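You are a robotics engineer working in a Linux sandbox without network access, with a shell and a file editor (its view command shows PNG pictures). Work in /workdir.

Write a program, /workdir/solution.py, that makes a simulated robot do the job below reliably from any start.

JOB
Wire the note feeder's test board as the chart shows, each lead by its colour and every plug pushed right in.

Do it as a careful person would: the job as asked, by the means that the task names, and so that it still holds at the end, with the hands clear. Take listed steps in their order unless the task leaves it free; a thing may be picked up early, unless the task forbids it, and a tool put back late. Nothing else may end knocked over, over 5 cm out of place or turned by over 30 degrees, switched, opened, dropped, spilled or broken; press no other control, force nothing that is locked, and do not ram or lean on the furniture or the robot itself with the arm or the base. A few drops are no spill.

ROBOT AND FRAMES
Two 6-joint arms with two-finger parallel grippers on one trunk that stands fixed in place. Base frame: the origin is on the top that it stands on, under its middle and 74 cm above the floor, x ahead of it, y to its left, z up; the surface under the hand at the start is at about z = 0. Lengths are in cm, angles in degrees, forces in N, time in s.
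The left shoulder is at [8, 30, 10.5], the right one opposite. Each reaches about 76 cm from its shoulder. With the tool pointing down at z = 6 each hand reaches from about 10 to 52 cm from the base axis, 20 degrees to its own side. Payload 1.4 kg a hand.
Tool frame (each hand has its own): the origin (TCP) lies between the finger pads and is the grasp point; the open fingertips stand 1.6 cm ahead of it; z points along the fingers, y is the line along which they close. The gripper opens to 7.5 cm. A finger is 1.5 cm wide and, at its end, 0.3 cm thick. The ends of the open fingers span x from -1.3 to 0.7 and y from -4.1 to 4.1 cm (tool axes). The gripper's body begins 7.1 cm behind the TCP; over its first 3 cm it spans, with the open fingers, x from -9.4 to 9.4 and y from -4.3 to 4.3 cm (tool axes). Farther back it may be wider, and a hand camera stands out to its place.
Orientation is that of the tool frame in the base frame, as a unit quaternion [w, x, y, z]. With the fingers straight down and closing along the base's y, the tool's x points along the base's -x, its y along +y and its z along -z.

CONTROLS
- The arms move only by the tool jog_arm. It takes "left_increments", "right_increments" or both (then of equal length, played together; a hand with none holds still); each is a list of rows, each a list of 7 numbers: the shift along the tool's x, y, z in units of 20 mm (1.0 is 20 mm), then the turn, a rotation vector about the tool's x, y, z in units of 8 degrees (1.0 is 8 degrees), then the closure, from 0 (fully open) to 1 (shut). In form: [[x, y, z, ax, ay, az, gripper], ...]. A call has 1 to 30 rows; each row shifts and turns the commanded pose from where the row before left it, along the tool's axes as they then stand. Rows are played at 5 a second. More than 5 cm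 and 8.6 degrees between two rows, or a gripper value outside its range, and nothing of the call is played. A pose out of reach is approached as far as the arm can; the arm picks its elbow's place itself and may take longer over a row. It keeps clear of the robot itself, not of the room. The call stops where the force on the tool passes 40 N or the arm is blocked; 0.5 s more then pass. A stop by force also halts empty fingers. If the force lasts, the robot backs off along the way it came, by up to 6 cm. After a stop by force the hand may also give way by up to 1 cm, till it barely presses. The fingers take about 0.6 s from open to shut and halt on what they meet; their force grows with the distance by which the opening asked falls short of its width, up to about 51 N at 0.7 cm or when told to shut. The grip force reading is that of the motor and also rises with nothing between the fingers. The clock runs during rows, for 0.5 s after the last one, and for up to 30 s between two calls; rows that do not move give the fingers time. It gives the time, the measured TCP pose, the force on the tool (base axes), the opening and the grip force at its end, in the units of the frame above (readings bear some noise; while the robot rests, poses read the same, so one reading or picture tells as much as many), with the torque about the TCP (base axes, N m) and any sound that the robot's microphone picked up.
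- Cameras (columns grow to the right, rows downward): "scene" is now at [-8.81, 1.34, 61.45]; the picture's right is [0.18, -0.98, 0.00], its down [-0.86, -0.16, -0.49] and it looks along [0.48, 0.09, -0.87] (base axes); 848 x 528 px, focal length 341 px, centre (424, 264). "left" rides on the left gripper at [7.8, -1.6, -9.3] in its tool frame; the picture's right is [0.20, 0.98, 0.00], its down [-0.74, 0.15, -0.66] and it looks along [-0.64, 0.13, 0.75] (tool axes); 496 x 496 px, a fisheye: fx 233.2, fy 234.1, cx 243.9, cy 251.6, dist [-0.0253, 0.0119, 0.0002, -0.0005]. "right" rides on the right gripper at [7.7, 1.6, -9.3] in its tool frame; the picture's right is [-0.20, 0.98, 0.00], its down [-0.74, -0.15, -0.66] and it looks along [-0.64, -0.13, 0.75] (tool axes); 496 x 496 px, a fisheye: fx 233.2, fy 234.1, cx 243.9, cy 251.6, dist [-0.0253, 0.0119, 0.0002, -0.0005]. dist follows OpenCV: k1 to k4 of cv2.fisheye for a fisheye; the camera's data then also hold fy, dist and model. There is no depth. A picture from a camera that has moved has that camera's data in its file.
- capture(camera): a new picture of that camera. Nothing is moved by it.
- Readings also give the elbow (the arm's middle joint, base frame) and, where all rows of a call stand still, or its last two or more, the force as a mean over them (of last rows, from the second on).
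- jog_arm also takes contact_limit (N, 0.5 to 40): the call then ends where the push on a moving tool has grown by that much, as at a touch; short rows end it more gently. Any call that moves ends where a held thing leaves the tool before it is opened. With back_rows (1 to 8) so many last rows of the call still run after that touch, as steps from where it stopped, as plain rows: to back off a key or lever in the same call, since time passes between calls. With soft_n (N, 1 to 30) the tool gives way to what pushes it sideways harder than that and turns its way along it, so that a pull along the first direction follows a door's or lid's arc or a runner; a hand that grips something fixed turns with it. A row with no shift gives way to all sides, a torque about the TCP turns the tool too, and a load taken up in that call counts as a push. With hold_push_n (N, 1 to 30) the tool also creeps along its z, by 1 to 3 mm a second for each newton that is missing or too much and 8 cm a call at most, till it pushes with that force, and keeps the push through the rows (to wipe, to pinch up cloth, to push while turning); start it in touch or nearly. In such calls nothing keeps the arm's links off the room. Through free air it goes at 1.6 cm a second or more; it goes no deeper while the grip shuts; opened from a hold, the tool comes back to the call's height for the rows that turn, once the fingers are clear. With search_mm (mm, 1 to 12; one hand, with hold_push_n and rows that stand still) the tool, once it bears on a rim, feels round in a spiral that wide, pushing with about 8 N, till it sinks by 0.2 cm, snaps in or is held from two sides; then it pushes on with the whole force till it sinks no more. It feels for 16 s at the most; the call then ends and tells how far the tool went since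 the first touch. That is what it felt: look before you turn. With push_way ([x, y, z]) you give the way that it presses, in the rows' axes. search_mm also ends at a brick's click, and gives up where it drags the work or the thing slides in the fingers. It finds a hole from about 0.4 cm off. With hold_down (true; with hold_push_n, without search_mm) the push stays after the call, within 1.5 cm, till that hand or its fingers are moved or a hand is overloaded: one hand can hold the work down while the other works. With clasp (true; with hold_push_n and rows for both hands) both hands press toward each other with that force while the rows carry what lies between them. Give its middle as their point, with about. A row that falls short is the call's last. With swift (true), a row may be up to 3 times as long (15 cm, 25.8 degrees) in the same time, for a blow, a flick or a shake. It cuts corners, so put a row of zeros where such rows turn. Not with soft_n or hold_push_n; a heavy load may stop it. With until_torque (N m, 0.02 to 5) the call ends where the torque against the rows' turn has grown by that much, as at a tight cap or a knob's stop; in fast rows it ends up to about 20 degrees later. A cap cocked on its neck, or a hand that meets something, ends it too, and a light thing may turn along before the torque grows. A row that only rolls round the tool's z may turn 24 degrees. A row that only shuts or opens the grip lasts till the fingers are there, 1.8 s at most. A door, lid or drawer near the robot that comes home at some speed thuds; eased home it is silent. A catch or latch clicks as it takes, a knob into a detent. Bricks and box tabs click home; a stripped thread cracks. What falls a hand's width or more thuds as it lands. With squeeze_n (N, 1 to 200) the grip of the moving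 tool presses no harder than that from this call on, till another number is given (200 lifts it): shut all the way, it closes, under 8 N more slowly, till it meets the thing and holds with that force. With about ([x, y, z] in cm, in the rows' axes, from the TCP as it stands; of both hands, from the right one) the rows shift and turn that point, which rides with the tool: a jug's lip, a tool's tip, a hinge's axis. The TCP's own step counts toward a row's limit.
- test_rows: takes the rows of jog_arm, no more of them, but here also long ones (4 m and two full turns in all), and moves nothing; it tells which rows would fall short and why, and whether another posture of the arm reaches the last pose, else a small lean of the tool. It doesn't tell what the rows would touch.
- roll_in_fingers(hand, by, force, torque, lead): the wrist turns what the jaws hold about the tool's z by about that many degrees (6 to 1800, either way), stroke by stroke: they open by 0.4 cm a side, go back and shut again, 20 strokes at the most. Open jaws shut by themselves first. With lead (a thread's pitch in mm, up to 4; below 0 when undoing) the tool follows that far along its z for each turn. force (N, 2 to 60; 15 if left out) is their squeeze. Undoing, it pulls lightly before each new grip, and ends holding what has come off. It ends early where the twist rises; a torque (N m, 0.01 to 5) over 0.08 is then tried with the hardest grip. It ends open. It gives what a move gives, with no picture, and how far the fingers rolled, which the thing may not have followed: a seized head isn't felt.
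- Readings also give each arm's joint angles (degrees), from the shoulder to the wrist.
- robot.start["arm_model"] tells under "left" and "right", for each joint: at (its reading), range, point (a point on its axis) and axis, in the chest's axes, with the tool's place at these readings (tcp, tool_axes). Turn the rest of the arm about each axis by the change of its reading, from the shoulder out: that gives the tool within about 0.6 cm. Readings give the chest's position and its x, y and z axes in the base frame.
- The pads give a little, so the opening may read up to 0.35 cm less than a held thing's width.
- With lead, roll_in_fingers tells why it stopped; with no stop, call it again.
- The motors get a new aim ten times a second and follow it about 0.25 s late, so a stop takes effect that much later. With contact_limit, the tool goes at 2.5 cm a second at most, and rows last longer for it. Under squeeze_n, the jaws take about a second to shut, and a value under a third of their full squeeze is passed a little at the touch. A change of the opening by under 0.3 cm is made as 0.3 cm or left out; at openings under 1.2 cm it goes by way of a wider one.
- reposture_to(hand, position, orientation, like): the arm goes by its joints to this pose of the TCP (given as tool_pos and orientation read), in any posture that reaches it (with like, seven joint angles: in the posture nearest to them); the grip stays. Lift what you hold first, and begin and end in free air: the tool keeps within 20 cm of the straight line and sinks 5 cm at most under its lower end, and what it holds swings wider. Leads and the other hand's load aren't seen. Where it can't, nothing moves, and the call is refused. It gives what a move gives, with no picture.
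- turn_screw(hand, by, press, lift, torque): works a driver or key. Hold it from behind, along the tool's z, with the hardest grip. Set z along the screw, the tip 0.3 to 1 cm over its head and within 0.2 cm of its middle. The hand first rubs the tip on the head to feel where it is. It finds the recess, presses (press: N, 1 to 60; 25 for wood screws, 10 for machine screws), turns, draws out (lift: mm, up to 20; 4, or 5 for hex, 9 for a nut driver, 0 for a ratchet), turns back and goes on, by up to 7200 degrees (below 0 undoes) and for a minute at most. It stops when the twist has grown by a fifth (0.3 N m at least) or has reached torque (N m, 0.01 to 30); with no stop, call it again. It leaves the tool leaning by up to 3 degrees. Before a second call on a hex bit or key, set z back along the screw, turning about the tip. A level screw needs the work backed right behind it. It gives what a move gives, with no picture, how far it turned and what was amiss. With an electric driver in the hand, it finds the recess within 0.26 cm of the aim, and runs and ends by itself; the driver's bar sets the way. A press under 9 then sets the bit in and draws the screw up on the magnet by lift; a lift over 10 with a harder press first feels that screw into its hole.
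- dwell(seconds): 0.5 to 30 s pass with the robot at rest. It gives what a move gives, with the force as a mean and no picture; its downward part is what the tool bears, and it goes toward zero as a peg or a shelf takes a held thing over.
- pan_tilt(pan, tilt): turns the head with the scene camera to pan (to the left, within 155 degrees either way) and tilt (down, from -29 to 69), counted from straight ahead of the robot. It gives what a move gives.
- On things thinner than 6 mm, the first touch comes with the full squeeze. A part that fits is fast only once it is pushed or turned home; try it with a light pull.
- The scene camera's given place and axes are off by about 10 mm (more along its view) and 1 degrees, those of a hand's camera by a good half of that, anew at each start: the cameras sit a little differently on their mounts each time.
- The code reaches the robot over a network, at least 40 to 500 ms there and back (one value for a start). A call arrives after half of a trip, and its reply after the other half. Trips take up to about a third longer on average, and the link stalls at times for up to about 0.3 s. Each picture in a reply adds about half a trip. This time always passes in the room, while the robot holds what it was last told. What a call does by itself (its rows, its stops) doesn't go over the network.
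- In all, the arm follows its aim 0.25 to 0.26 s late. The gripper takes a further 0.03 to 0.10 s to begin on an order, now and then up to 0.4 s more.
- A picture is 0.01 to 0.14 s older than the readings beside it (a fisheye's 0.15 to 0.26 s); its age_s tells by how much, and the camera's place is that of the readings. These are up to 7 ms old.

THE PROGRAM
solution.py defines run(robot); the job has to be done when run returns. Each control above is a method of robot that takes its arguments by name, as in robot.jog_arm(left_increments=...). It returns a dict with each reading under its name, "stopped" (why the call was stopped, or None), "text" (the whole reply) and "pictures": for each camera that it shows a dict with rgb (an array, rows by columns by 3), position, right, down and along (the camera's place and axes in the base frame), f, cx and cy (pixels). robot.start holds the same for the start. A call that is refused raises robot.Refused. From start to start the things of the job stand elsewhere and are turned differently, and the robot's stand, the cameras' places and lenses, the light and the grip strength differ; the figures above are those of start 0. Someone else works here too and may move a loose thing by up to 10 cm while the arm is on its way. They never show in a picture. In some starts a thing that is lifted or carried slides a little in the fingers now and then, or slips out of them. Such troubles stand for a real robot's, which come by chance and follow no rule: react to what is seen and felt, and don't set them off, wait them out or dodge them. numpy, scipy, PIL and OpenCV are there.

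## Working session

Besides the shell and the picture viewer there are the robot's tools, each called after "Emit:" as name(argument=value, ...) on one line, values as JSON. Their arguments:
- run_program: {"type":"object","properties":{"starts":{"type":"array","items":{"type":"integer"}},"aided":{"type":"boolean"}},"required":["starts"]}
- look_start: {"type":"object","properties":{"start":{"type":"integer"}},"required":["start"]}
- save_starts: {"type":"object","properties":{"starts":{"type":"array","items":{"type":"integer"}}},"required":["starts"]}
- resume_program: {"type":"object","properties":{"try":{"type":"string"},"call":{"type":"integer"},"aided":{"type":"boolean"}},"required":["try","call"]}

Start 0 reads:
time: 0.0
left_tool_pos: [39.68, 29.46, 11.59]
left_orientation: [-0.006, 0.0, 1.0, -0.004]
left_force: [-0.1, 0.1, 0.0]
left_ft_torque: [0.03, 0.0, 0.0]
left_width: 7.49
left_grasp_force: 0.0
left_joint angles: [0.5, 25.1, 0.0, 76.1, 79.5, 89.4, 0.6]
left_elbow: [19.19, 29.91, 34.4]
right_tool_pos: [39.93, -29.52, 12.06]
right_orientation: [-0.008, -0.001, 1.0, 0.004]
right_force: [0.1, 0.1, -0.1]
right_ft_torque: [0.05, -0.02, -0.01]
right_width: 7.49
right_grasp_force: 0.1
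right_joint angles: [0.5, 26.0, 0.0, 73.7, 81.2, 89.5, 0.4]
right_elbow: [19.6, -29.9, 34.2]
chest position: [0.01, -0.0, 10.5]
chest axes: [[1.0, 0.0, 0.0], [0.0, 1.0, 0.0], [0.0, 0.0, 1.0]]
head pan, tilt: [10.5, 60.7]
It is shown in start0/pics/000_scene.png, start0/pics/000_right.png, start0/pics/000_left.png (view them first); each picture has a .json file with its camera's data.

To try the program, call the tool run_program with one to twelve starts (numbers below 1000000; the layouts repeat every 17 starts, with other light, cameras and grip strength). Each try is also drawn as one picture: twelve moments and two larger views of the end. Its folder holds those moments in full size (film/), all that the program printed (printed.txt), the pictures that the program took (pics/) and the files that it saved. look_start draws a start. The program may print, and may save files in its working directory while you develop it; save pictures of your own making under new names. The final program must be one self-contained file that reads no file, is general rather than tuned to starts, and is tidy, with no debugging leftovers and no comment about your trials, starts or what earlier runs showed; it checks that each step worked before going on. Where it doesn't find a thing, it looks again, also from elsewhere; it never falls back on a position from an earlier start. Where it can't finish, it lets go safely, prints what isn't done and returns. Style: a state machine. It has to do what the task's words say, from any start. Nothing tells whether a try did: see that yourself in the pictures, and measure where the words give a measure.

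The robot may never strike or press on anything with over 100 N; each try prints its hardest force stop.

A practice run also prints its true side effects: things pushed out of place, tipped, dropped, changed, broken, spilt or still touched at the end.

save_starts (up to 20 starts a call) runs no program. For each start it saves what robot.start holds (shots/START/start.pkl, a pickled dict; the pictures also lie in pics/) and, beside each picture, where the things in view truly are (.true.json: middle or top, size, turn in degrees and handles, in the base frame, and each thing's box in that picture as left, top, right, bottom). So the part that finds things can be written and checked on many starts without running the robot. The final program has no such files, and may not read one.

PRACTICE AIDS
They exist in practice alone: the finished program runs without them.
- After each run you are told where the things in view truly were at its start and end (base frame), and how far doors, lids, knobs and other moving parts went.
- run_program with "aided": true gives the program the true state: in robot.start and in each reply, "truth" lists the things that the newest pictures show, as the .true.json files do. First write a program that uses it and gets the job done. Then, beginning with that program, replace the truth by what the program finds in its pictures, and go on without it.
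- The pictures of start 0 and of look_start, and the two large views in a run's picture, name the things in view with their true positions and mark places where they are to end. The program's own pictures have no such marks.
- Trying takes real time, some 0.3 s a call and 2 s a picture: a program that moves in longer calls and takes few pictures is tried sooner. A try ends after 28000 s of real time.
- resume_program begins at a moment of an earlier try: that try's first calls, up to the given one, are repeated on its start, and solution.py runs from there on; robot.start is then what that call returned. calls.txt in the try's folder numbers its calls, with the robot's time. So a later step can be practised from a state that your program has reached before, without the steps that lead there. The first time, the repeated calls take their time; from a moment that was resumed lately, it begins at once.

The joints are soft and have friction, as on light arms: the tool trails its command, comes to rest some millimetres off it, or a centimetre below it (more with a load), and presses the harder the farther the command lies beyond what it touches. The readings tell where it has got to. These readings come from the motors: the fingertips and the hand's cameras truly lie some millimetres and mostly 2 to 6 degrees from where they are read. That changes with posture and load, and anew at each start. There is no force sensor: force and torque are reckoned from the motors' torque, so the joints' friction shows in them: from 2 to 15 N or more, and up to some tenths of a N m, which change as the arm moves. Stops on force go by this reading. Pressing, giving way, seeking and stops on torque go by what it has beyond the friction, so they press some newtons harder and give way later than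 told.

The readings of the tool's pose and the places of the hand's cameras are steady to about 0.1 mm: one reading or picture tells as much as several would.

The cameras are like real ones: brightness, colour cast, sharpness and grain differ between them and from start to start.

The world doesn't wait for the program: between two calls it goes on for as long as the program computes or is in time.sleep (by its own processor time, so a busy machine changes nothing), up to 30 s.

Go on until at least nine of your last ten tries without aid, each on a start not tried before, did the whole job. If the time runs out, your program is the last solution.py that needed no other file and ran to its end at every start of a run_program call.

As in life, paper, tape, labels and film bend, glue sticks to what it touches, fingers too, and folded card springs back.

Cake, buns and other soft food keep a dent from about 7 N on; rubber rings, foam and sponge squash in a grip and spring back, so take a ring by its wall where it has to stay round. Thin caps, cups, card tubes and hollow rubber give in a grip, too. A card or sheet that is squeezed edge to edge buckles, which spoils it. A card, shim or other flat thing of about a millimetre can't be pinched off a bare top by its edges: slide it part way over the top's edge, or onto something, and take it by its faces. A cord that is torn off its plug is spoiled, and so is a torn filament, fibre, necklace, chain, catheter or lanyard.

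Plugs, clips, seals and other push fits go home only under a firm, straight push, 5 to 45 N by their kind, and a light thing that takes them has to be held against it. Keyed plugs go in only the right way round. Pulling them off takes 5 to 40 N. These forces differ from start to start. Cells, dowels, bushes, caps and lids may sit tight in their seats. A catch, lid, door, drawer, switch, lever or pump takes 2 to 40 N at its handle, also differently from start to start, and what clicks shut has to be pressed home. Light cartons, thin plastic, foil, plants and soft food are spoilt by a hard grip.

```bash
cd /workdir; ls -laR . | head -50; cat start0/pics/*.json; nproc; free -g; python3 -c "import cv2, scipy, numpy, sys; print(cv2.__version__, scipy.__version__, numpy.__version__, sys.version)"
```

```text
.:
total 16
drwxr-xr-x  4 agent agent 4096 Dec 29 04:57 .
drwxr-xr-x 22 root  root  4096 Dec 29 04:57 ..
drwxr-xr-x  2 agent agent 4096 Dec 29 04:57 pics
drwxr-xr-x  3 agent agent 4096 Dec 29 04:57 start0

./pics:
total 8
drwxr-xr-x 2 agent agent 4096 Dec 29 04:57 .
drwxr-xr-x 4 agent agent 4096 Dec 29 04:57 ..

./start0:
total 12
drwxr-xr-x 3 agent agent 4096 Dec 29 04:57 .
drwxr-xr-x 4 agent agent 4096 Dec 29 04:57 ..
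drwxr-xr-x 2 agent agent 4096 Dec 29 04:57 pics

./start0/pics:
total 1100
drwxr-xr-x 2 agent agent   4096 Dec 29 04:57 .
drwxr-xr-x 3 agent agent   4096 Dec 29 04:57 ..
-rw-r--r-- 1 agent agent    272 Jan  1  1970 000_left.json
-rw-r--r-- 1 agent agent 318605 Jan  1  1970 000_left.png
-rw-r--r-- 1 agent agent    271 Jan  1  1970 000_right.json
-rw-r--r-- 1 agent agent 251018 Jan  1  1970 000_right.png
-rw-r--r-- 1 agent agent    194 Jan  1  1970 000_scene.json
-rw-r--r-- 1 agent agent 528997 Jan  1  1970 000_scene.png
{"position": [32.04, 27.93, 21.04], "right": [-0.2025, 0.9792, -0.0071], "down": [0.7473, 0.1593, 0.6451], "along": [0.6329, 0.1254, -0.764], "f": 233.2, "cx": 243.9, "cy": 251.6, "fy": 234.1, "dist": [-0.0253, 0.0119, 0.0002, -0.0005], "model": "fisheye", "age_s": 0.188}{"position": [32.3, -28.05, 21.49], "right": [0.2029, 0.9792, 0.0044], "down": [0.7497, -0.1582, 0.6427], "along": [0.63, -0.1271, -0.7662], "f": 233.2, "cx": 243.9, "cy": 251.6, "fy": 234.1, "dist": [-0.0253, 0.0119, 0.0002, -0.0005], "model": "fisheye", "age_s": 0.223}{"position": [-8.81, 1.34, 61.45], "right": [0.1829, -0.9831, 0.0], "down": [-0.8577, -0.1596, -0.4888], "along": [0.4806, 0.0894, -0.8724], "f": 340.7, "cx": 424.0, "cy": 264.0, "age_s": 0.036}2
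               total        used        free      shared  buff/cache   available
Mem:               3           0           3           0           0           3
Swap:              0           0           0
4.12.0 1.16.1 2.3.5 3.13.15 (main, Aug  5 2026, 12:25:43) [GCC 15.3.0]
```

View /workdir/start0/pics/000_scene.png

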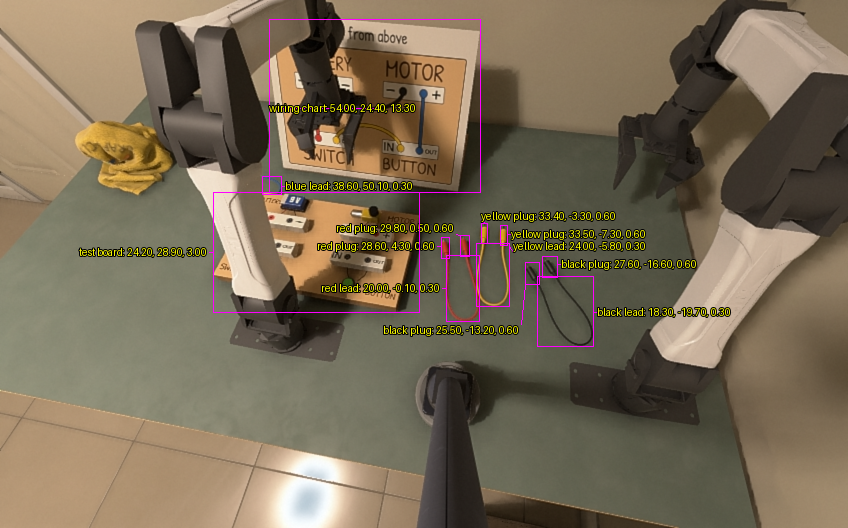

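View /workdir/start0/pics/000_right.png

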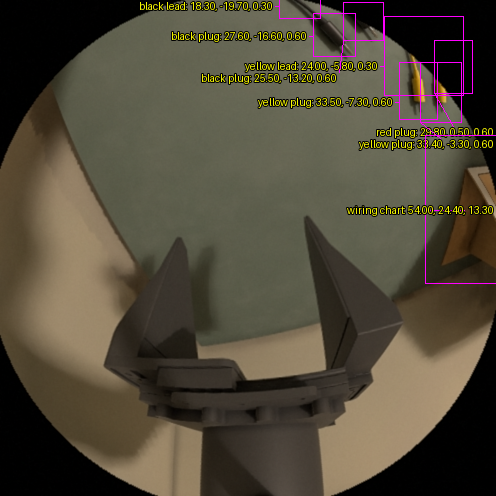

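View /workdir/start0/pics/000_left.png

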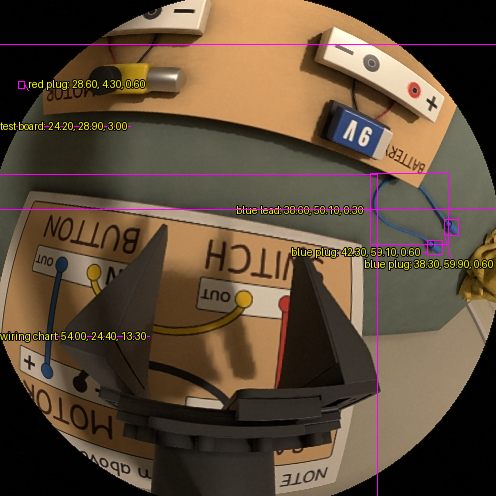

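Emit:
save_starts(starts=[0,1,2,3,4,5,6,7,8,9,10,11,12,13,14,15,16])

```text
shots/0: start.pkl, pics/000_scene.true.json, pics/000_right.true.json, pics/000_left.true.json
shots/1: start.pkl, pics/000_scene.true.json, pics/000_right.true.json, pics/000_left.true.json
shots/2: start.pkl, pics/000_scene.true.json, pics/000_right.true.json, pics/000_left.true.json
shots/3: start.pkl, pics/000_scene.true.json, pics/000_right.true.json, pics/000_left.true.json
shots/4: start.pkl, pics/000_scene.true.json, pics/000_right.true.json, pics/000_left.true.json
shots/5: start.pkl, pics/000_scene.true.json, pics/000_right.true.json, pics/000_left.true.json
shots/6: start.pkl, pics/000_scene.true.json, pics/000_right.true.json, pics/000_left.true.json
shots/7: start.pkl, pics/000_scene.true.json, pics/000_right.true.json, pics/000_left.true.json
shots/8: start.pkl, pics/000_scene.true.json, pics/000_right.true.json, pics/000_left.true.json
shots/9: start.pkl, pics/000_scene.true.json, pics/000_right.true.json, pics/000_left.true.json
shots/10: start.pkl, pics/000_scene.true.json, pics/000_right.true.json, pics/000_left.true.json
shots/11: start.pkl, pics/000_scene.true.json, pics/000_right.true.json, pics/000_left.true.json
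shots/12: start.pkl, pics/000_scene.true.json, pics/000_right.true.json, pics/000_left.true.json
shots/13: start.pkl, pics/000_scene.true.json, pics/000_right.true.json, pics/000_left.true.json
shots/14: start.pkl, pics/000_scene.true.json, pics/000_right.true.json, pics/000_left.true.json
shots/15: start.pkl, pics/000_scene.true.json, pics/000_right.true.json, pics/000_left.true.json
shots/16: start.pkl, pics/000_scene.true.json, pics/000_right.true.json, pics/000_left.true.json
```

```bash
cd /workdir; ls -la shots/0 shots/0/pics; cat shots/0/pics/000_scene.true.json; echo; python3 -c "
import pickle
d=pickle.load(open('shots/0/start.pkl','rb'))
for k,v in d.items():
    if k=='pictures':
        for c,p in v.items(): print(c,{a:(b if a!='rgb' else b.shape) for a,b in p.items()})
    else: print(k,':',v)
"
```

```text
shots/0:
total 2772
drwxr-xr-x  3 agent agent    4096 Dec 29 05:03 .
drwxr-xr-x 19 agent agent    4096 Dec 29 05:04 ..
drwxr-xr-x  2 agent agent    4096 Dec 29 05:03 pics
-rw-r--r--  1 agent agent 2824225 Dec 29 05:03 start.pkl

shots/0/pics:
total 1132
drwxr-xr-x 2 agent agent   4096 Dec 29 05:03 .
drwxr-xr-x 3 agent agent   4096 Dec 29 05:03 ..
-rw-r--r-- 1 agent agent    272 Jan  1  1970 000_left.json
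-rw-r--r-- 1 agent agent 328835 Jan  1  1970 000_left.png
-rw-r--r-- 1 agent agent   2121 Jan  1  1970 000_left.true.json
-rw-r--r-- 1 agent agent    271 Jan  1  1970 000_right.json
-rw-r--r-- 1 agent agent 252100 Jan  1  1970 000_right.png
-rw-r--r-- 1 agent agent   2171 Jan  1  1970 000_right.true.json
-rw-r--r-- 1 agent agent    194 Jan  1  1970 000_scene.json
-rw-r--r-- 1 agent agent 540318 Jan  1  1970 000_scene.png
-rw-r--r-- 1 agent agent   2299 Jan  1  1970 000_scene.true.json
{"time_s": 0.0, "things": [{"name": "red lead", "centre": [20.0, -0.1, 0.3], "corners": [[14.1, -0.1, 0.2], [15.3, -3.4, 0.2], [27.6, -0.2, 0.6], [26.4, 3.7, 0.6]], "top_z": 0.6, "box": [446, 255, 479, 321]}, {"name": "red plug", "centre": [28.6, 4.3, 0.6], "size": [1.2, 1.2, 5.0], "yaw": 99.0, "tilt": 90, "foot_top_z": [0.0, 1.3], "box": [441, 237, 449, 258]}, {"name": "red plug", "centre": [29.8, 0.5, 0.6], "size": [1.2, 1.2, 5.0], "yaw": 79.0, "tilt": 90, "foot_top_z": [0.0, 1.2], "box": [460, 235, 469, 256]}, {"name": "yellow lead", "centre": [24.0, -5.8, 0.3], "corners": [[18.3, -4.6, 0.2], [18.6, -8.0, 0.2], [31.2, -7.3, 0.6], [31.1, -3.3, 0.6]], "top_z": 0.6, "box": [476, 243, 509, 306]}, {"name": "yellow plug", "centre": [33.4, -3.3, 0.6], "size": [1.2, 1.2, 5.0], "yaw": 76.0, "tilt": 90, "foot_top_z": [0.0, 1.2], "box": [481, 223, 487, 243]}, {"name": "yellow plug", "centre": [33.5, -7.3, 0.6], "size": [1.2, 1.2, 5.0], "yaw": -80.0, "tilt": 90, "foot_top_z": [0.0, 1.3], "box": [500, 225, 507, 245]}, {"name": "blue lead", "centre": [38.6, 50.1, 0.3], "corners": [[35.8, 45.2, 0.2], [39.5, 44.4, 0.2], [41.8, 56.8, 0.6], [37.9, 57.7, 0.6]], "top_z": 0.6, "box": [262, 176, 281, 194]}, {"name": "blue plug", "centre": [38.3, 59.9, 0.6], "size": [1.2, 1.2, 5.0], "yaw": 156.0, "tilt": 90, "foot_top_z":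 [0.0, 1.2]}, {"name": "blue plug", "centre": [42.3, 59.1, 0.6], "size": [1.2, 1.2, 5.0], "yaw": -2.0, "tilt": 90, "foot_top_z": [0.0, 1.3]}, {"name": "black lead", "centre": [18.3, -19.7, 0.3], "corners": [[12.8, -20.8, 0.2], [14.7, -24.1, 0.2], [25.6, -17.8, 0.6], [23.5, -14.3, 0.6]], "top_z": 0.6, "box": [537, 276, 593, 346]}, {"name": "black plug", "centre": [25.5, -13.2, 0.6], "size": [1.2, 1.2, 5.0], "yaw": 109.0, "tilt": 90, "foot_top_z": [0.0, 1.2], "box": [525, 262, 539, 284]}, {"name": "black plug", "centre": [27.6, -16.6, 0.6], "size": [1.2, 1.2, 5.0], "yaw": -48.0, "tilt": 90, "foot_top_z": [0.0, 1.2], "box": [542, 256, 557, 277]}, {"name": "wiring chart", "centre": [54.0, 24.4, 13.3], "size": [42.0, 19.3, 26.5], "yaw": -91.0, "tilt": 0, "foot_top_z": [0.0, 26.5], "box": [269, 19, 480, 192]}, {"name": "test board", "centre": [24.2, 28.9, 3.0], "size": [36.0, 21.0, 6.0], "yaw": -91.0, "tilt": 0, "foot_top_z": [0.0, 6.0], "box": [213, 192, 419, 312]}]}
stopped : None
text : time: 0.0
left_tool_pos: [39.68, 29.46, 11.59]
left_orientation: [-0.006, 0.0, 1.0, -0.004]
left_force: [-0.1, 0.1, 0.0]
left_ft_torque: [0.03, 0.0, 0.0]
left_width: 7.49
left_grasp_force: 0.0
left_joint angles: [0.5, 25.1, 0.0, 76.1, 79.5, 89.4, 0.6]
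left_elbow: [19.19, 29.91, 34.4]
right_tool_pos: [39.93, -29.52, 12.06]
right_orientation: [-0.008, -0.001, 1.0, 0.004]
right_force: [0.1, 0.1, -0.1]
right_ft_torque: [0.05, -0.02, -0.01]
right_width: 7.49
right_grasp_force: 0.1
right_joint angles: [0.5, 26.0, 0.0, 73.7, 81.2, 89.5, 0.4]
right_elbow: [19.6, -29.9, 34.2]
chest position: [0.01, -0.0, 10.5]
chest axes: [[1.0, 0.0, 0.0], [0.0, 1.0, 0.0], [0.0, 0.0, 1.0]]
head pan, tilt: [10.5, 60.7]
time : 0.0
left_tool_pos : [39.68, 29.46, 11.59]
left_orientation : [-0.006, 0.0, 1.0, -0.004]
left_force : [-0.1, 0.1, 0.0]
left_ft_torque : [0.03, 0.0, 0.0]
left_width : 7.49
left_grasp_force : 0.0
left_joint angles : [0.5, 25.1, 0.0, 76.1, 79.5, 89.4, 0.6]
left_elbow : [19.19, 29.91, 34.4]
right_tool_pos : [39.93, -29.52, 12.06]
right_orientation : [-0.008, -0.001, 1.0, 0.004]
right_force : [0.1, 0.1, -0.1]
right_ft_torque : [0.05, -0.02, -0.01]
right_width : 7.49
right_grasp_force : 0.1
right_joint angles : [0.5, 26.0, 0.0, 73.7, 81.2, 89.5, 0.4]
right_elbow : [19.6, -29.9, 34.2]
chest position : [0.01, -0.0, 10.5]
chest axes : [[1.0, 0.0, 0.0], [0.0, 1.0, 0.0], [0.0, 0.0, 1.0]]
head pan, tilt : [10.5, 60.7]
scene {'position': array([-8.81,  1.34, 61.45]), 'right': array([ 0.1829, -0.9831,  0.    ]), 'down': array([-0.8577, -0.1596, -0.4888]), 'along': array([ 0.4806,  0.0894, -0.8724]), 'f': 340.7, 'cx': 424.0, 'cy': 264.0, 'age_s': 0.036, 'rgb': (528, 848, 3)}
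right {'position': array([ 32.3 , -28.05,  21.49]), 'right': array([0.2029, 0.9792, 0.0044]), 'down': array([ 0.7497, -0.1582,  0.6427]), 'along': array([ 0.63  , -0.1271, -0.7662]), 'f': 233.2, 'cx': 243.9, 'cy': 251.6, 'fy': 234.1, 'dist': array([-0.0253,  0.0119,  0.0002, -0.0005]), 'model': 'fisheye', 'age_s': 0.223, 'rgb': (496, 496, 3)}
left {'position': array([32.04, 27.93, 21.04]), 'right': array([-0.2025,  0.9792, -0.0071]), 'down': array([0.7473, 0.1593, 0.6451]), 'along': array([ 0.6329,  0.1254, -0.764 ]), 'f': 233.2, 'cx': 243.9, 'cy': 251.6, 'fy': 234.1, 'dist': array([-0.0253,  0.0119,  0.0002, -0.0005]), 'model': 'fisheye', 'age_s': 0.188, 'rgb': (496, 496, 3)}
arm_model : {'left': {'at': [0.54, 25.07, 0.0, 76.06, 79.54, 89.45, 0.57], 'range': [[-148.0, 173.0], [-88.0, 118.0], [0.0, 0.0], [2.0, 175.0], [-88.0, 88.0], [2.0, 178.0], [-118.0, 118.0]], 'point': [[6.0, 30.0, -4.09], [8.0, 29.98, 0.0], [8.0, 29.98, 0.0], [19.19, 29.87, 23.92], [44.38, 29.64, 25.07], [48.25, 29.6, 17.63], [44.25, 29.61, 14.14]], 'axis': [[0.0, 0.0, -1.0], [0.0094, 1.0, 0.0], [0.0, 0.0, 0.0], [0.0094, 1.0, 0.0], [0.0094, 1.0, 0.0], [0.9999, -0.0094, -0.0118], [0.0119, 0.0095, 0.9999]], 'slides': [False, False, False, False, False, False, False], 'tcp': [39.7, 29.48, 1.1], 'tool_axes': [[-0.9999, -0.0005, 0.0119], [-0.0006, 1.0, -0.0095], [-0.0119, -0.0095, -0.9999]]}, 'right': {'at': [0.51, 25.96, 0.0, 73.74, 81.19, 89.51, 0.44], 'range': [[-148.0, 173.0], [-88.0, 118.0], [0.0, 0.0], [2.0, 175.0], [-88.0, 88.0], [2.0, 178.0], [-118.0, 118.0]], 'point': [[6.0, -30.0, -4.09], [8.0, -29.98, 0.0], [8.0, -29.98, 0.0], [19.56, -29.88, 23.74], [44.72, -29.65, 25.53], [48.55, -29.62, 18.07], [44.55, -29.63, 14.6]], 'axis': [[0.0, 0.0, 1.0], [-0.0089, 1.0, 0.0], [0.0, 0.0, 0.0], [-0.0089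, 1.0, 0.0], [-0.0089, 1.0, 0.0], [-0.9998, -0.0089, 0.0154], [-0.0155, 0.0085, -0.9998]], 'slides': [False, False, False, False, False, False, False], 'tcp': [39.94, -29.52, 1.57], 'tool_axes': [[-0.9999, -0.0012, 0.0155], [-0.0011, 1.0, 0.0085], [-0.0155, 0.0085, -0.9998]]}}
```

```bash
cd /workdir; python3 -c "
import json,glob
for s in range(17):
    seen={}
    for c in ['scene','left','right']:
        for t in json.load(open(f'shots/{s}/pics/000_{c}.true.json'))['things']:
            seen[(t['name'],tuple(t['centre']))]=t
    print('---',s)
    for (n,c),t in sorted(seen.items()):
        print('  ',n,c,t.get('size',''),t.get('yaw',''),t.get('handles',''))
"
python3 -c "
from PIL import Image
for k,grp in enumerate([range(0,6),range(6,12),range(12,17)]):
    im=Image.new('RGB',(848*2,528*3))
    for i,s in enumerate(grp):
        im.paste(Image.open(f'/workdir/shots/{s}/pics/000_scene.png'),((i%2)*848,(i//2)*528))
    im.save(f'/tmp/m{k}.png')
"
```

```text
--- 0
   black lead (18.3, -19.7, 0.3)   
   black plug (25.5, -13.2, 0.6) [1.2, 1.2, 5.0] 109.0 
   black plug (27.6, -16.6, 0.6) [1.2, 1.2, 5.0] -48.0 
   blue lead (38.6, 50.1, 0.3)   
   blue plug (38.3, 59.9, 0.6) [1.2, 1.2, 5.0] 156.0 
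   blue plug (42.3, 59.1, 0.6) [1.2, 1.2, 5.0] -2.0 
   red lead (20.0, -0.1, 0.3)   
   red plug (28.6, 4.3, 0.6) [1.2, 1.2, 5.0] 99.0 
   red plug (29.8, 0.5, 0.6) [1.2, 1.2, 5.0] 79.0 
   test board (24.2, 28.9, 3.0) [36.0, 21.0, 6.0] -91.0 
   wiring chart (54.0, 24.4, 13.3) [42.0, 19.3, 26.5] -91.0 
   yellow lead (24.0, -5.8, 0.3)   
   yellow plug (33.4, -3.3, 0.6) [1.2, 1.2, 5.0] 76.0 
   yellow plug (33.5, -7.3, 0.6) [1.2, 1.2, 5.0] -80.0 
--- 1
   black lead (37.5, 2.2, 0.3)   
   black plug (46.7, -1.1, 0.6) [1.2, 1.2, 5.0] 48.0 
   black plug (47.4, 2.8, 0.6) [1.2, 1.2, 5.0] 72.0 
   blue lead (30.8, 51.6, 0.3)   
   blue plug (33.5, 61.1, 0.6) [1.2, 1.2, 5.0] 76.0 
   blue plug (37.0, 59.3, 0.6) [1.2, 1.2, 5.0] 112.0 
   red lead (26.6, 7.7, 0.3)   
   red plug (35.7, 5.9, 0.6) [1.2, 1.2, 5.0] 29.0 
   red plug (36.5, 8.8, 0.6) [1.2, 1.2, 5.0] 70.0 
   test board (29.1, 31.9, 3.1) [36.0, 21.0, 6.0] -103.0 
   wiring chart (59.2, 28.7, 13.3) [42.0, 19.3, 26.5] -88.0 
   yellow lead (28.1, -0.2, 0.3)   
   yellow plug (37.5, -2.9, 0.6) [1.2, 1.2, 5.0] -79.0 
   yellow plug (37.8, 1.1, 0.6) [1.2, 1.2, 5.0] 85.0 
--- 2
   black lead (28.2, -12.6, 0.3)   
   black plug (37.1, -8.5, 0.6) [1.2, 1.2, 5.0] 92.0 
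   black plug (38.0, -12.4, 0.6) [1.2, 1.2, 5.0] -65.0 
   blue lead (41.1, 59.9, 0.3)   
   blue plug (43.9, 69.3, 0.6) [1.2, 1.2, 5.0] 140.0 
   blue plug (47.4, 67.3, 0.6) [1.2, 1.2, 5.0] -17.0 
   red lead (29.1, 7.1, 0.3)   
   red plug (38.3, 4.1, 0.6) [1.2, 1.2, 5.0] -85.0 
   red plug (38.8, 8.1, 0.6) [1.2, 1.2, 5.0] 73.0 
   test board (30.6, 32.2, 3.0) [36.0, 21.0, 6.0] -97.0 
   wiring chart (59.9, 34.1, 13.3) [42.0, 19.3, 26.5] -84.0 
   yellow lead (27.2, -2.1, 0.3)   
   yellow plug (36.6, 0.6, 0.6) [1.2, 1.2, 5.0] 83.0 
   yellow plug (36.9, -3.4, 0.6) [1.2, 1.2, 5.0] -74.0 
--- 3
   black lead (38.0, -10.7, 0.3)   
   black plug (44.7, -3.6, 0.6) [1.2, 1.2, 5.0] 114.0 
   black plug (47.0, -6.8, 0.6) [1.2, 1.2, 5.0] -43.0 
   blue lead (40.7, 55.1, 0.3)   
   blue plug (41.2, 64.9, 0.6) [1.2, 1.2, 5.0] 158.0 
   blue plug (45.1, 63.9, 0.6) [1.2, 1.2, 5.0] 3.0 
   red lead (26.6, 5.8, 0.3)   
   red plug (35.9, 8.9, 0.6) [1.2, 1.2, 5.0] 85.0 
   red plug (36.4, 4.9, 0.6) [1.2, 1.2, 5.0] -79.0 
   test board (30.9, 32.2, 3.1) [36.0, 21.0, 6.0] -88.0 
   wiring chart (61.3, 26.3, 13.3) [42.0, 19.3, 26.5] -90.0 
   yellow lead (26.8, 0.5, 0.3)   
   yellow plug (35.9, -3.0, 0.6) [1.2, 1.2, 5.0] -90.0 
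   yellow plug (36.6, 1.0, 0.6) [1.2, 1.2, 5.0] 78.0 
--- 4
   black lead (34.5, -10.3, 0.3)   
   black plug (43.8, -7.3, 0.6) [1.2, 1.2, 5.0] 85.0 
   black plug (44.2, -11.3, 0.6) [1.2, 1.2, 5.0] -72.0 
   blue lead (48.4, 62.1, 0.3)   
   blue plug (41.4, 68.9, 0.6) [1.2, 1.2, 5.0] -157.0 
   blue plug (44.7, 71.1, 0.6) [1.2, 1.2, 5.0] 46.0 
   red lead (26.3, 6.3, 0.3)   
   red plug (35.7, 3.5, 0.6) [1.2, 1.2, 5.0] -84.0 
   red plug (36.0, 7.5, 0.6) [1.2, 1.2, 5.0] 74.0 
   test board (31.4, 31.5, 3.0) [36.0, 21.0, 6.0] -97.0 
   wiring chart (59.5, 27.5, 13.3) [42.0, 19.3, 26.5] -84.0 
   yellow lead (28.2, -1.7, 0.3)   
   yellow plug (37.7, 0.5, 0.6) [1.2, 1.2, 5.0] 80.0 
   yellow plug (37.8, -3.5, 0.6) [1.2, 1.2, 5.0] -78.0 
--- 5
   black lead (22.3, -6.4, 0.3)   
   black plug (29.1, -13.4, 0.6) [1.2, 1.2, 5.0] -109.0 
   black plug (31.3, -10.0, 0.6) [1.2, 1.2, 5.0] 52.0 
   blue lead (38.8, 49.7, 0.3)   
   blue plug (34.4, 58.5, 0.6) [1.2, 1.2, 5.0] 175.0 
   blue plug (38.3, 59.3, 0.6) [1.2, 1.2, 5.0] 19.0 
   red lead (23.9, 8.1, 0.3)   
   red plug (32.7, 4.0, 0.6) [1.2, 1.2, 5.0] -92.0 
   red plug (33.6, 7.9, 0.6) [1.2, 1.2, 5.0] 66.0 
   test board (24.9, 32.5, 3.1) [36.0, 21.0, 6.0] -94.0 
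   wiring chart (53.9, 30.0, 13.3) [42.0, 19.3, 26.5] -95.0 
   yellow lead (22.9, -1.4, 0.3)   
   yellow plug (32.5, -3.5, 0.6) [1.2, 1.2, 5.0] -88.0 
   yellow plug (32.5, 0.5, 0.6) [1.2, 1.2, 5.0] 80.0 
--- 6
   black lead (26.6, -9.7, 0.3)   
   black plug (36.0, -12.3, 0.6) [1.2, 1.2, 5.0] -83.0 
   black plug (36.2, -8.3, 0.6) [1.2, 1.2, 5.0] 76.0 
   blue lead (40.2, 61.8, 0.3)   
   blue plug (37.6, 71.2, 0.6) [1.2, 1.2, 5.0] 173.0 
   blue plug (41.6, 71.4, 0.6) [1.2, 1.2, 5.0] 15.0 
   red lead (28.3, 4.3, 0.3)   
   red plug (37.1, 8.5, 0.6) [1.2, 1.2, 5.0] 94.0 
   red plug (38.1, 4.6, 0.6) [1.2, 1.2, 5.0] -64.0 
   test board (30.5, 31.1, 3.0) [36.0, 21.0, 6.0] -85.0 
   wiring chart (60.2, 29.9, 13.3) [42.0, 19.3, 26.5] -85.0 
   yellow lead (29.9, -2.0, 0.3)   
   yellow plug (39.2, 0.8, 0.6) [1.2, 1.2, 5.0] 84.0 
   yellow plug (39.5, -3.2, 0.6) [1.2, 1.2, 5.0] -75.0 
--- 7
   black lead (37.3, -11.8, 0.3)   
   black plug (46.6, -8.9, 0.6) [1.2, 1.2, 5.0] 84.0 
   black plug (47.0, -12.9, 0.6) [1.2, 1.2, 5.0] -73.0 
   blue lead (41.8, 48.2, 0.3)   
   blue plug (37.0, 56.7, 0.6) [1.2, 1.2, 5.0] 2.0 
   blue plug (40.8, 58.0, 0.6) [1.2, 1.2, 5.0] 156.0 
   red lead (26.0, 5.7, 0.4)   
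   red plug (34.8, 10.0, 0.6) [1.2, 1.2, 5.0] 92.0 
   red plug (35.7, 6.1, 0.6) [1.2, 1.2, 5.0] -73.0 
   test board (32.3, 32.4, 3.1) [36.0, 21.0, 6.0] -97.0 
   wiring chart (61.0, 30.3, 13.3) [42.0, 19.3, 26.5] -91.0 
   yellow lead (26.2, 0.6, 0.3)   
   yellow plug (35.3, -2.9, 0.6) [1.2, 1.2, 5.0] -89.0 
   yellow plug (36.0, 1.0, 0.6) [1.2, 1.2, 5.0] 76.0 
--- 8
   black lead (38.8, -3.4, 0.3)   
   black plug (46.8, -9.1, 0.6) [1.2, 1.2, 5.0] -61.0 
   black plug (48.5, -5.5, 0.6) [1.2, 1.2, 5.0] 61.0 
   blue lead (47.9, 60.0, 0.3)   
   blue plug (43.2, 68.5, 0.6) [1.2, 1.2, 5.0] -174.0 
   blue plug (47.1, 69.7, 0.6) [1.2, 1.2, 5.0] 29.0 
   red lead (27.9, 5.3, 0.3)   
   red plug (37.5, 3.3, 0.6) [1.2, 1.2, 5.0] -81.0 
   red plug (37.5, 7.3, 0.6) [1.2, 1.2, 5.0] 79.0 
   test board (33.0, 29.2, 3.0) [36.0, 21.0, 6.0] -96.0 
   wiring chart (59.5, 28.0, 13.3) [42.0, 19.3, 26.5] -92.0 
   yellow lead (28.0, -1.2, 0.3)   
   yellow plug (37.5, -3.5, 0.6) [1.2, 1.2, 5.0] -146.0 
   yellow plug (37.7, 2.0, 0.6) [1.2, 1.2, 5.0] 86.0 
--- 9
   black lead (38.4, -8.4, 0.3)   
   black plug (47.7, -5.6, 0.6) [1.2, 1.2, 5.0] 84.0 
   black plug (48.0, -9.5, 0.6) [1.2, 1.2, 5.0] -74.0 
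   blue lead (48.7, 60.8, 0.3)   
   blue plug (41.9, 67.7, 0.6) [1.2, 1.2, 5.0] -158.0 
   blue plug (45.2, 69.9, 0.6) [1.2, 1.2, 5.0] 44.0 
   red lead (28.0, 6.3, 0.3)   
   red plug (37.4, 8.8, 0.6) [1.2, 1.2, 5.0] 82.0 
   red plug (37.6, 4.8, 0.6) [1.2, 1.2, 5.0] -76.0 
   test board (30.5, 30.3, 3.0) [36.0, 21.0, 6.0] -94.0 
   wiring chart (61.4, 28.0, 13.3) [42.0, 19.3, 26.5] -91.0 
   yellow lead (28.7, -0.8, 0.3)   
   yellow plug (38.2, -2.6, 0.6) [1.2, 1.2, 5.0] -78.0 
   yellow plug (38.2, 1.4, 0.6) [1.2, 1.2, 5.0] 80.0 
--- 10
   black lead (20.0, -9.2, 0.3)   
   black plug (29.1, -5.7, 0.6) [1.2, 1.2, 5.0] 90.0 
   black plug (29.7, -9.6, 0.6) [1.2, 1.2, 5.0] -71.0 
   blue lead (33.7, 52.0, 0.3)   
   blue plug (33.8, 61.8, 0.6) [1.2, 1.2, 5.0] 135.0 
   blue plug (37.7, 61.0, 0.6) [1.2, 1.2, 5.0] 22.0 
   red lead (27.9, 5.3, 0.3)   
   red plug (37.5, 3.3, 0.6) [1.2, 1.2, 5.0] -80.0 
   red plug (37.5, 7.3, 0.6) [1.2, 1.2, 5.0] 81.0 
   test board (31.9, 29.7, 3.1) [36.0, 21.0, 6.0] -104.0 
   wiring chart (59.2, 27.1, 13.3) [42.0, 19.3, 26.5] -90.0 
   yellow lead (27.9, -1.5, 0.3)   
   yellow plug (37.5, -3.5, 0.6) [1.2, 1.2, 5.0] -80.0 
   yellow plug (37.5, 0.5, 0.6) [1.2, 1.2, 5.0] 81.0 
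--- 11
   black lead (25.0, -15.3, 0.3)   
   black plug (34.1, -11.8, 0.6) [1.2, 1.2, 5.0] 88.0 
   black plug (34.7, -15.8, 0.6) [1.2, 1.2, 5.0] -69.0 
   blue lead (40.1, 44.3, 0.3)   
   blue plug (36.7, 53.5, 0.6) [1.2, 1.2, 5.0] 159.0 
   blue plug (40.7, 54.0, 0.6) [1.2, 1.2, 5.0] 14.0 
   red lead (20.0, -0.7, 0.3)   
   red plug (28.6, 3.8, 0.6) [1.2, 1.2, 5.0] 95.0 
   red plug (29.7, 0.0, 0.6) [1.2, 1.2, 5.0] -63.0 
   test board (29.9, 26.6, 3.0) [36.0, 21.0, 6.0] -78.0 
   wiring chart (55.3, 25.3, 13.3) [42.0, 19.3, 26.5] -89.0 
   yellow lead (22.0, -7.2, 0.3)   
   yellow plug (31.3, -4.3, 0.6) [1.2, 1.2, 5.0] 85.0 
   yellow plug (31.7, -8.2, 0.6) [1.2, 1.2, 5.0] -73.0 
--- 12
   black lead (34.9, -18.4, 0.3)   
   black plug (43.3, -13.4, 0.6) [1.2, 1.2, 5.0] 98.0 
   black plug (44.6, -17.2, 0.6) [1.2, 1.2, 5.0] -59.0 
   blue lead (40.5, 52.2, 0.3)   
   blue plug (36.3, 61.0, 0.6) [1.2, 1.2, 5.0] -178.0 
   blue plug (40.2, 61.9, 0.6) [1.2, 1.2, 5.0] 25.0 
   red lead (25.2, -1.8, 0.3)   
   red plug (33.6, 3.1, 0.6) [1.2, 1.2, 5.0] 101.0 
   red plug (34.9, -0.6, 0.6) [1.2, 1.2, 5.0] -67.0 
   test board (30.0, 26.2, 3.0) [36.0, 21.0, 6.0] -100.0 
   wiring chart (59.5, 21.3, 13.3) [42.0, 19.3, 26.5] -87.0 
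   yellow lead (27.9, -6.7, 0.3)   
   yellow plug (37.5, -8.5, 0.6) [1.2, 1.2, 5.0] -82.0 
   yellow plug (37.5, -4.5, 0.6) [1.2, 1.2, 5.0] 87.0 
--- 13
   black lead (39.4, -3.6, 0.3)   
   black plug (48.2, -7.6, 0.6) [1.2, 1.2, 5.0] -87.0 
   black plug (49.1, -3.7, 0.6) [1.2, 1.2, 5.0] 62.0 
   blue lead (36.8, 62.3, 0.3)   
   blue plug (36.3, 72.0, 0.6) [1.2, 1.2, 5.0] 160.0 
   blue plug (40.3, 71.4, 0.6) [1.2, 1.2, 5.0] 2.0 
   red lead (29.0, 6.6, 0.3)   
   red plug (38.4, 9.0, 0.6) [1.2, 1.2, 5.0] 82.0 
   red plug (38.7, 5.0, 0.6) [1.2, 1.2, 5.0] -69.0 
   test board (33.8, 31.6, 3.0) [36.0, 21.0, 6.0] -76.0 
   wiring chart (60.9, 33.2, 13.3) [42.0, 19.3, 26.5] -91.0 
   yellow lead (27.3, 0.4, 0.3)   
   yellow plug (36.6, -2.6, 0.6) [1.2, 1.2, 5.0] -117.0 
   yellow plug (37.1, 1.4, 0.6) [1.2, 1.2, 5.0] -27.0 
--- 14
   black lead (34.9, -7.1, 0.3)   
   black plug (41.7, -14.1, 0.6) [1.2, 1.2, 5.0] -123.0 
   black plug (44.1, -10.8, 0.6) [1.2, 1.2, 5.0] -123.0 
   blue lead (40.8, 46.3, 0.3)   
   blue plug (38.8, 55.9, 0.6) [1.2, 1.2, 5.0] 177.0 
   blue plug (42.9, 56.1, 0.6) [1.2, 1.2, 5.0] 179.0 
   red lead (24.5, 1.0, 0.3)   
   red plug (34.0, -1.2, 0.6) [1.2, 1.2, 5.0] -79.0 
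   red plug (34.1, 2.8, 0.6) [1.2, 1.2, 5.0] 76.0 
   test board (31.8, 24.9, 3.1) [36.0, 21.0, 6.0] -101.0 
   wiring chart (59.1, 23.8, 13.3) [42.0, 19.3, 26.5] -89.0 
   yellow lead (27.5, -6.7, 0.3)   
   yellow plug (37.0, -4.3, 0.6) [1.2, 1.2, 5.0] -103.0 
   yellow plug (37.1, -8.3, 0.6) [1.2, 1.2, 5.0] 170.0 
--- 15
   black lead (35.0, -3.1, 0.3)   
   black plug (41.9, 3.7, 0.6) [1.2, 1.2, 5.0] 107.0 
   black plug (44.0, 0.3, 0.6) [1.2, 1.2, 5.0] -44.0 
   blue lead (42.7, 57.7, 0.3)   
   blue plug (36.3, 65.0, 0.6) [1.2, 1.2, 5.0] -162.0 
   blue plug (39.7, 67.0, 0.6) [1.2, 1.2, 5.0] 41.0 
   red lead (24.1, 9.3, 0.3)   
   red plug (33.4, 6.3, 0.6) [1.2, 1.2, 5.0] -85.0 
   red plug (33.8, 10.3, 0.6) [1.2, 1.2, 5.0] 73.0 
   test board (32.9, 32.3, 3.0) [36.0, 21.0, 6.0] -82.0 
   wiring chart (59.8, 26.1, 13.3) [42.0, 19.3, 26.5] -90.0 
   yellow lead (24.4, -2.6, 0.3)   
   yellow plug (33.3, 1.2, 0.6) [1.2, 1.2, 5.0] 83.0 
   yellow plug (34.1, -2.8, 0.6) [1.2, 1.2, 5.0] -174.0 
--- 16
   black lead (36.9, 0.6, 0.3)   
   black plug (46.4, 2.8, 0.6) [1.2, 1.2, 5.0] -84.0 
   black plug (46.5, -1.2, 0.6) [1.2, 1.2, 5.0] -86.0 
   blue lead (38.7, 53.1, 0.3)   
   blue plug (43.1, 61.9, 0.6) [1.2, 1.2, 5.0] 108.0 
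   blue plug (46.3, 59.4, 0.6) [1.2, 1.2, 5.0] 63.0 
   red lead (23.3, 5.6, 0.3)   
   red plug (32.6, 8.5, 0.6) [1.2, 1.2, 5.0] 85.0 
   red plug (33.0, 4.5, 0.6) [1.2, 1.2, 5.0] -75.0 
   test board (30.8, 33.4, 3.1) [36.0, 21.0, 6.0] -92.0 
   wiring chart (59.2, 31.0, 13.3) [42.0, 19.3, 26.5] -88.0 
   yellow lead (27.9, -1.5, 0.3)   
   yellow plug (37.5, -3.5, 0.6) [1.2, 1.2, 5.0] -79.0 
   yellow plug (37.5, 0.5, 0.6) [1.2, 1.2, 5.0] 86.0 
```

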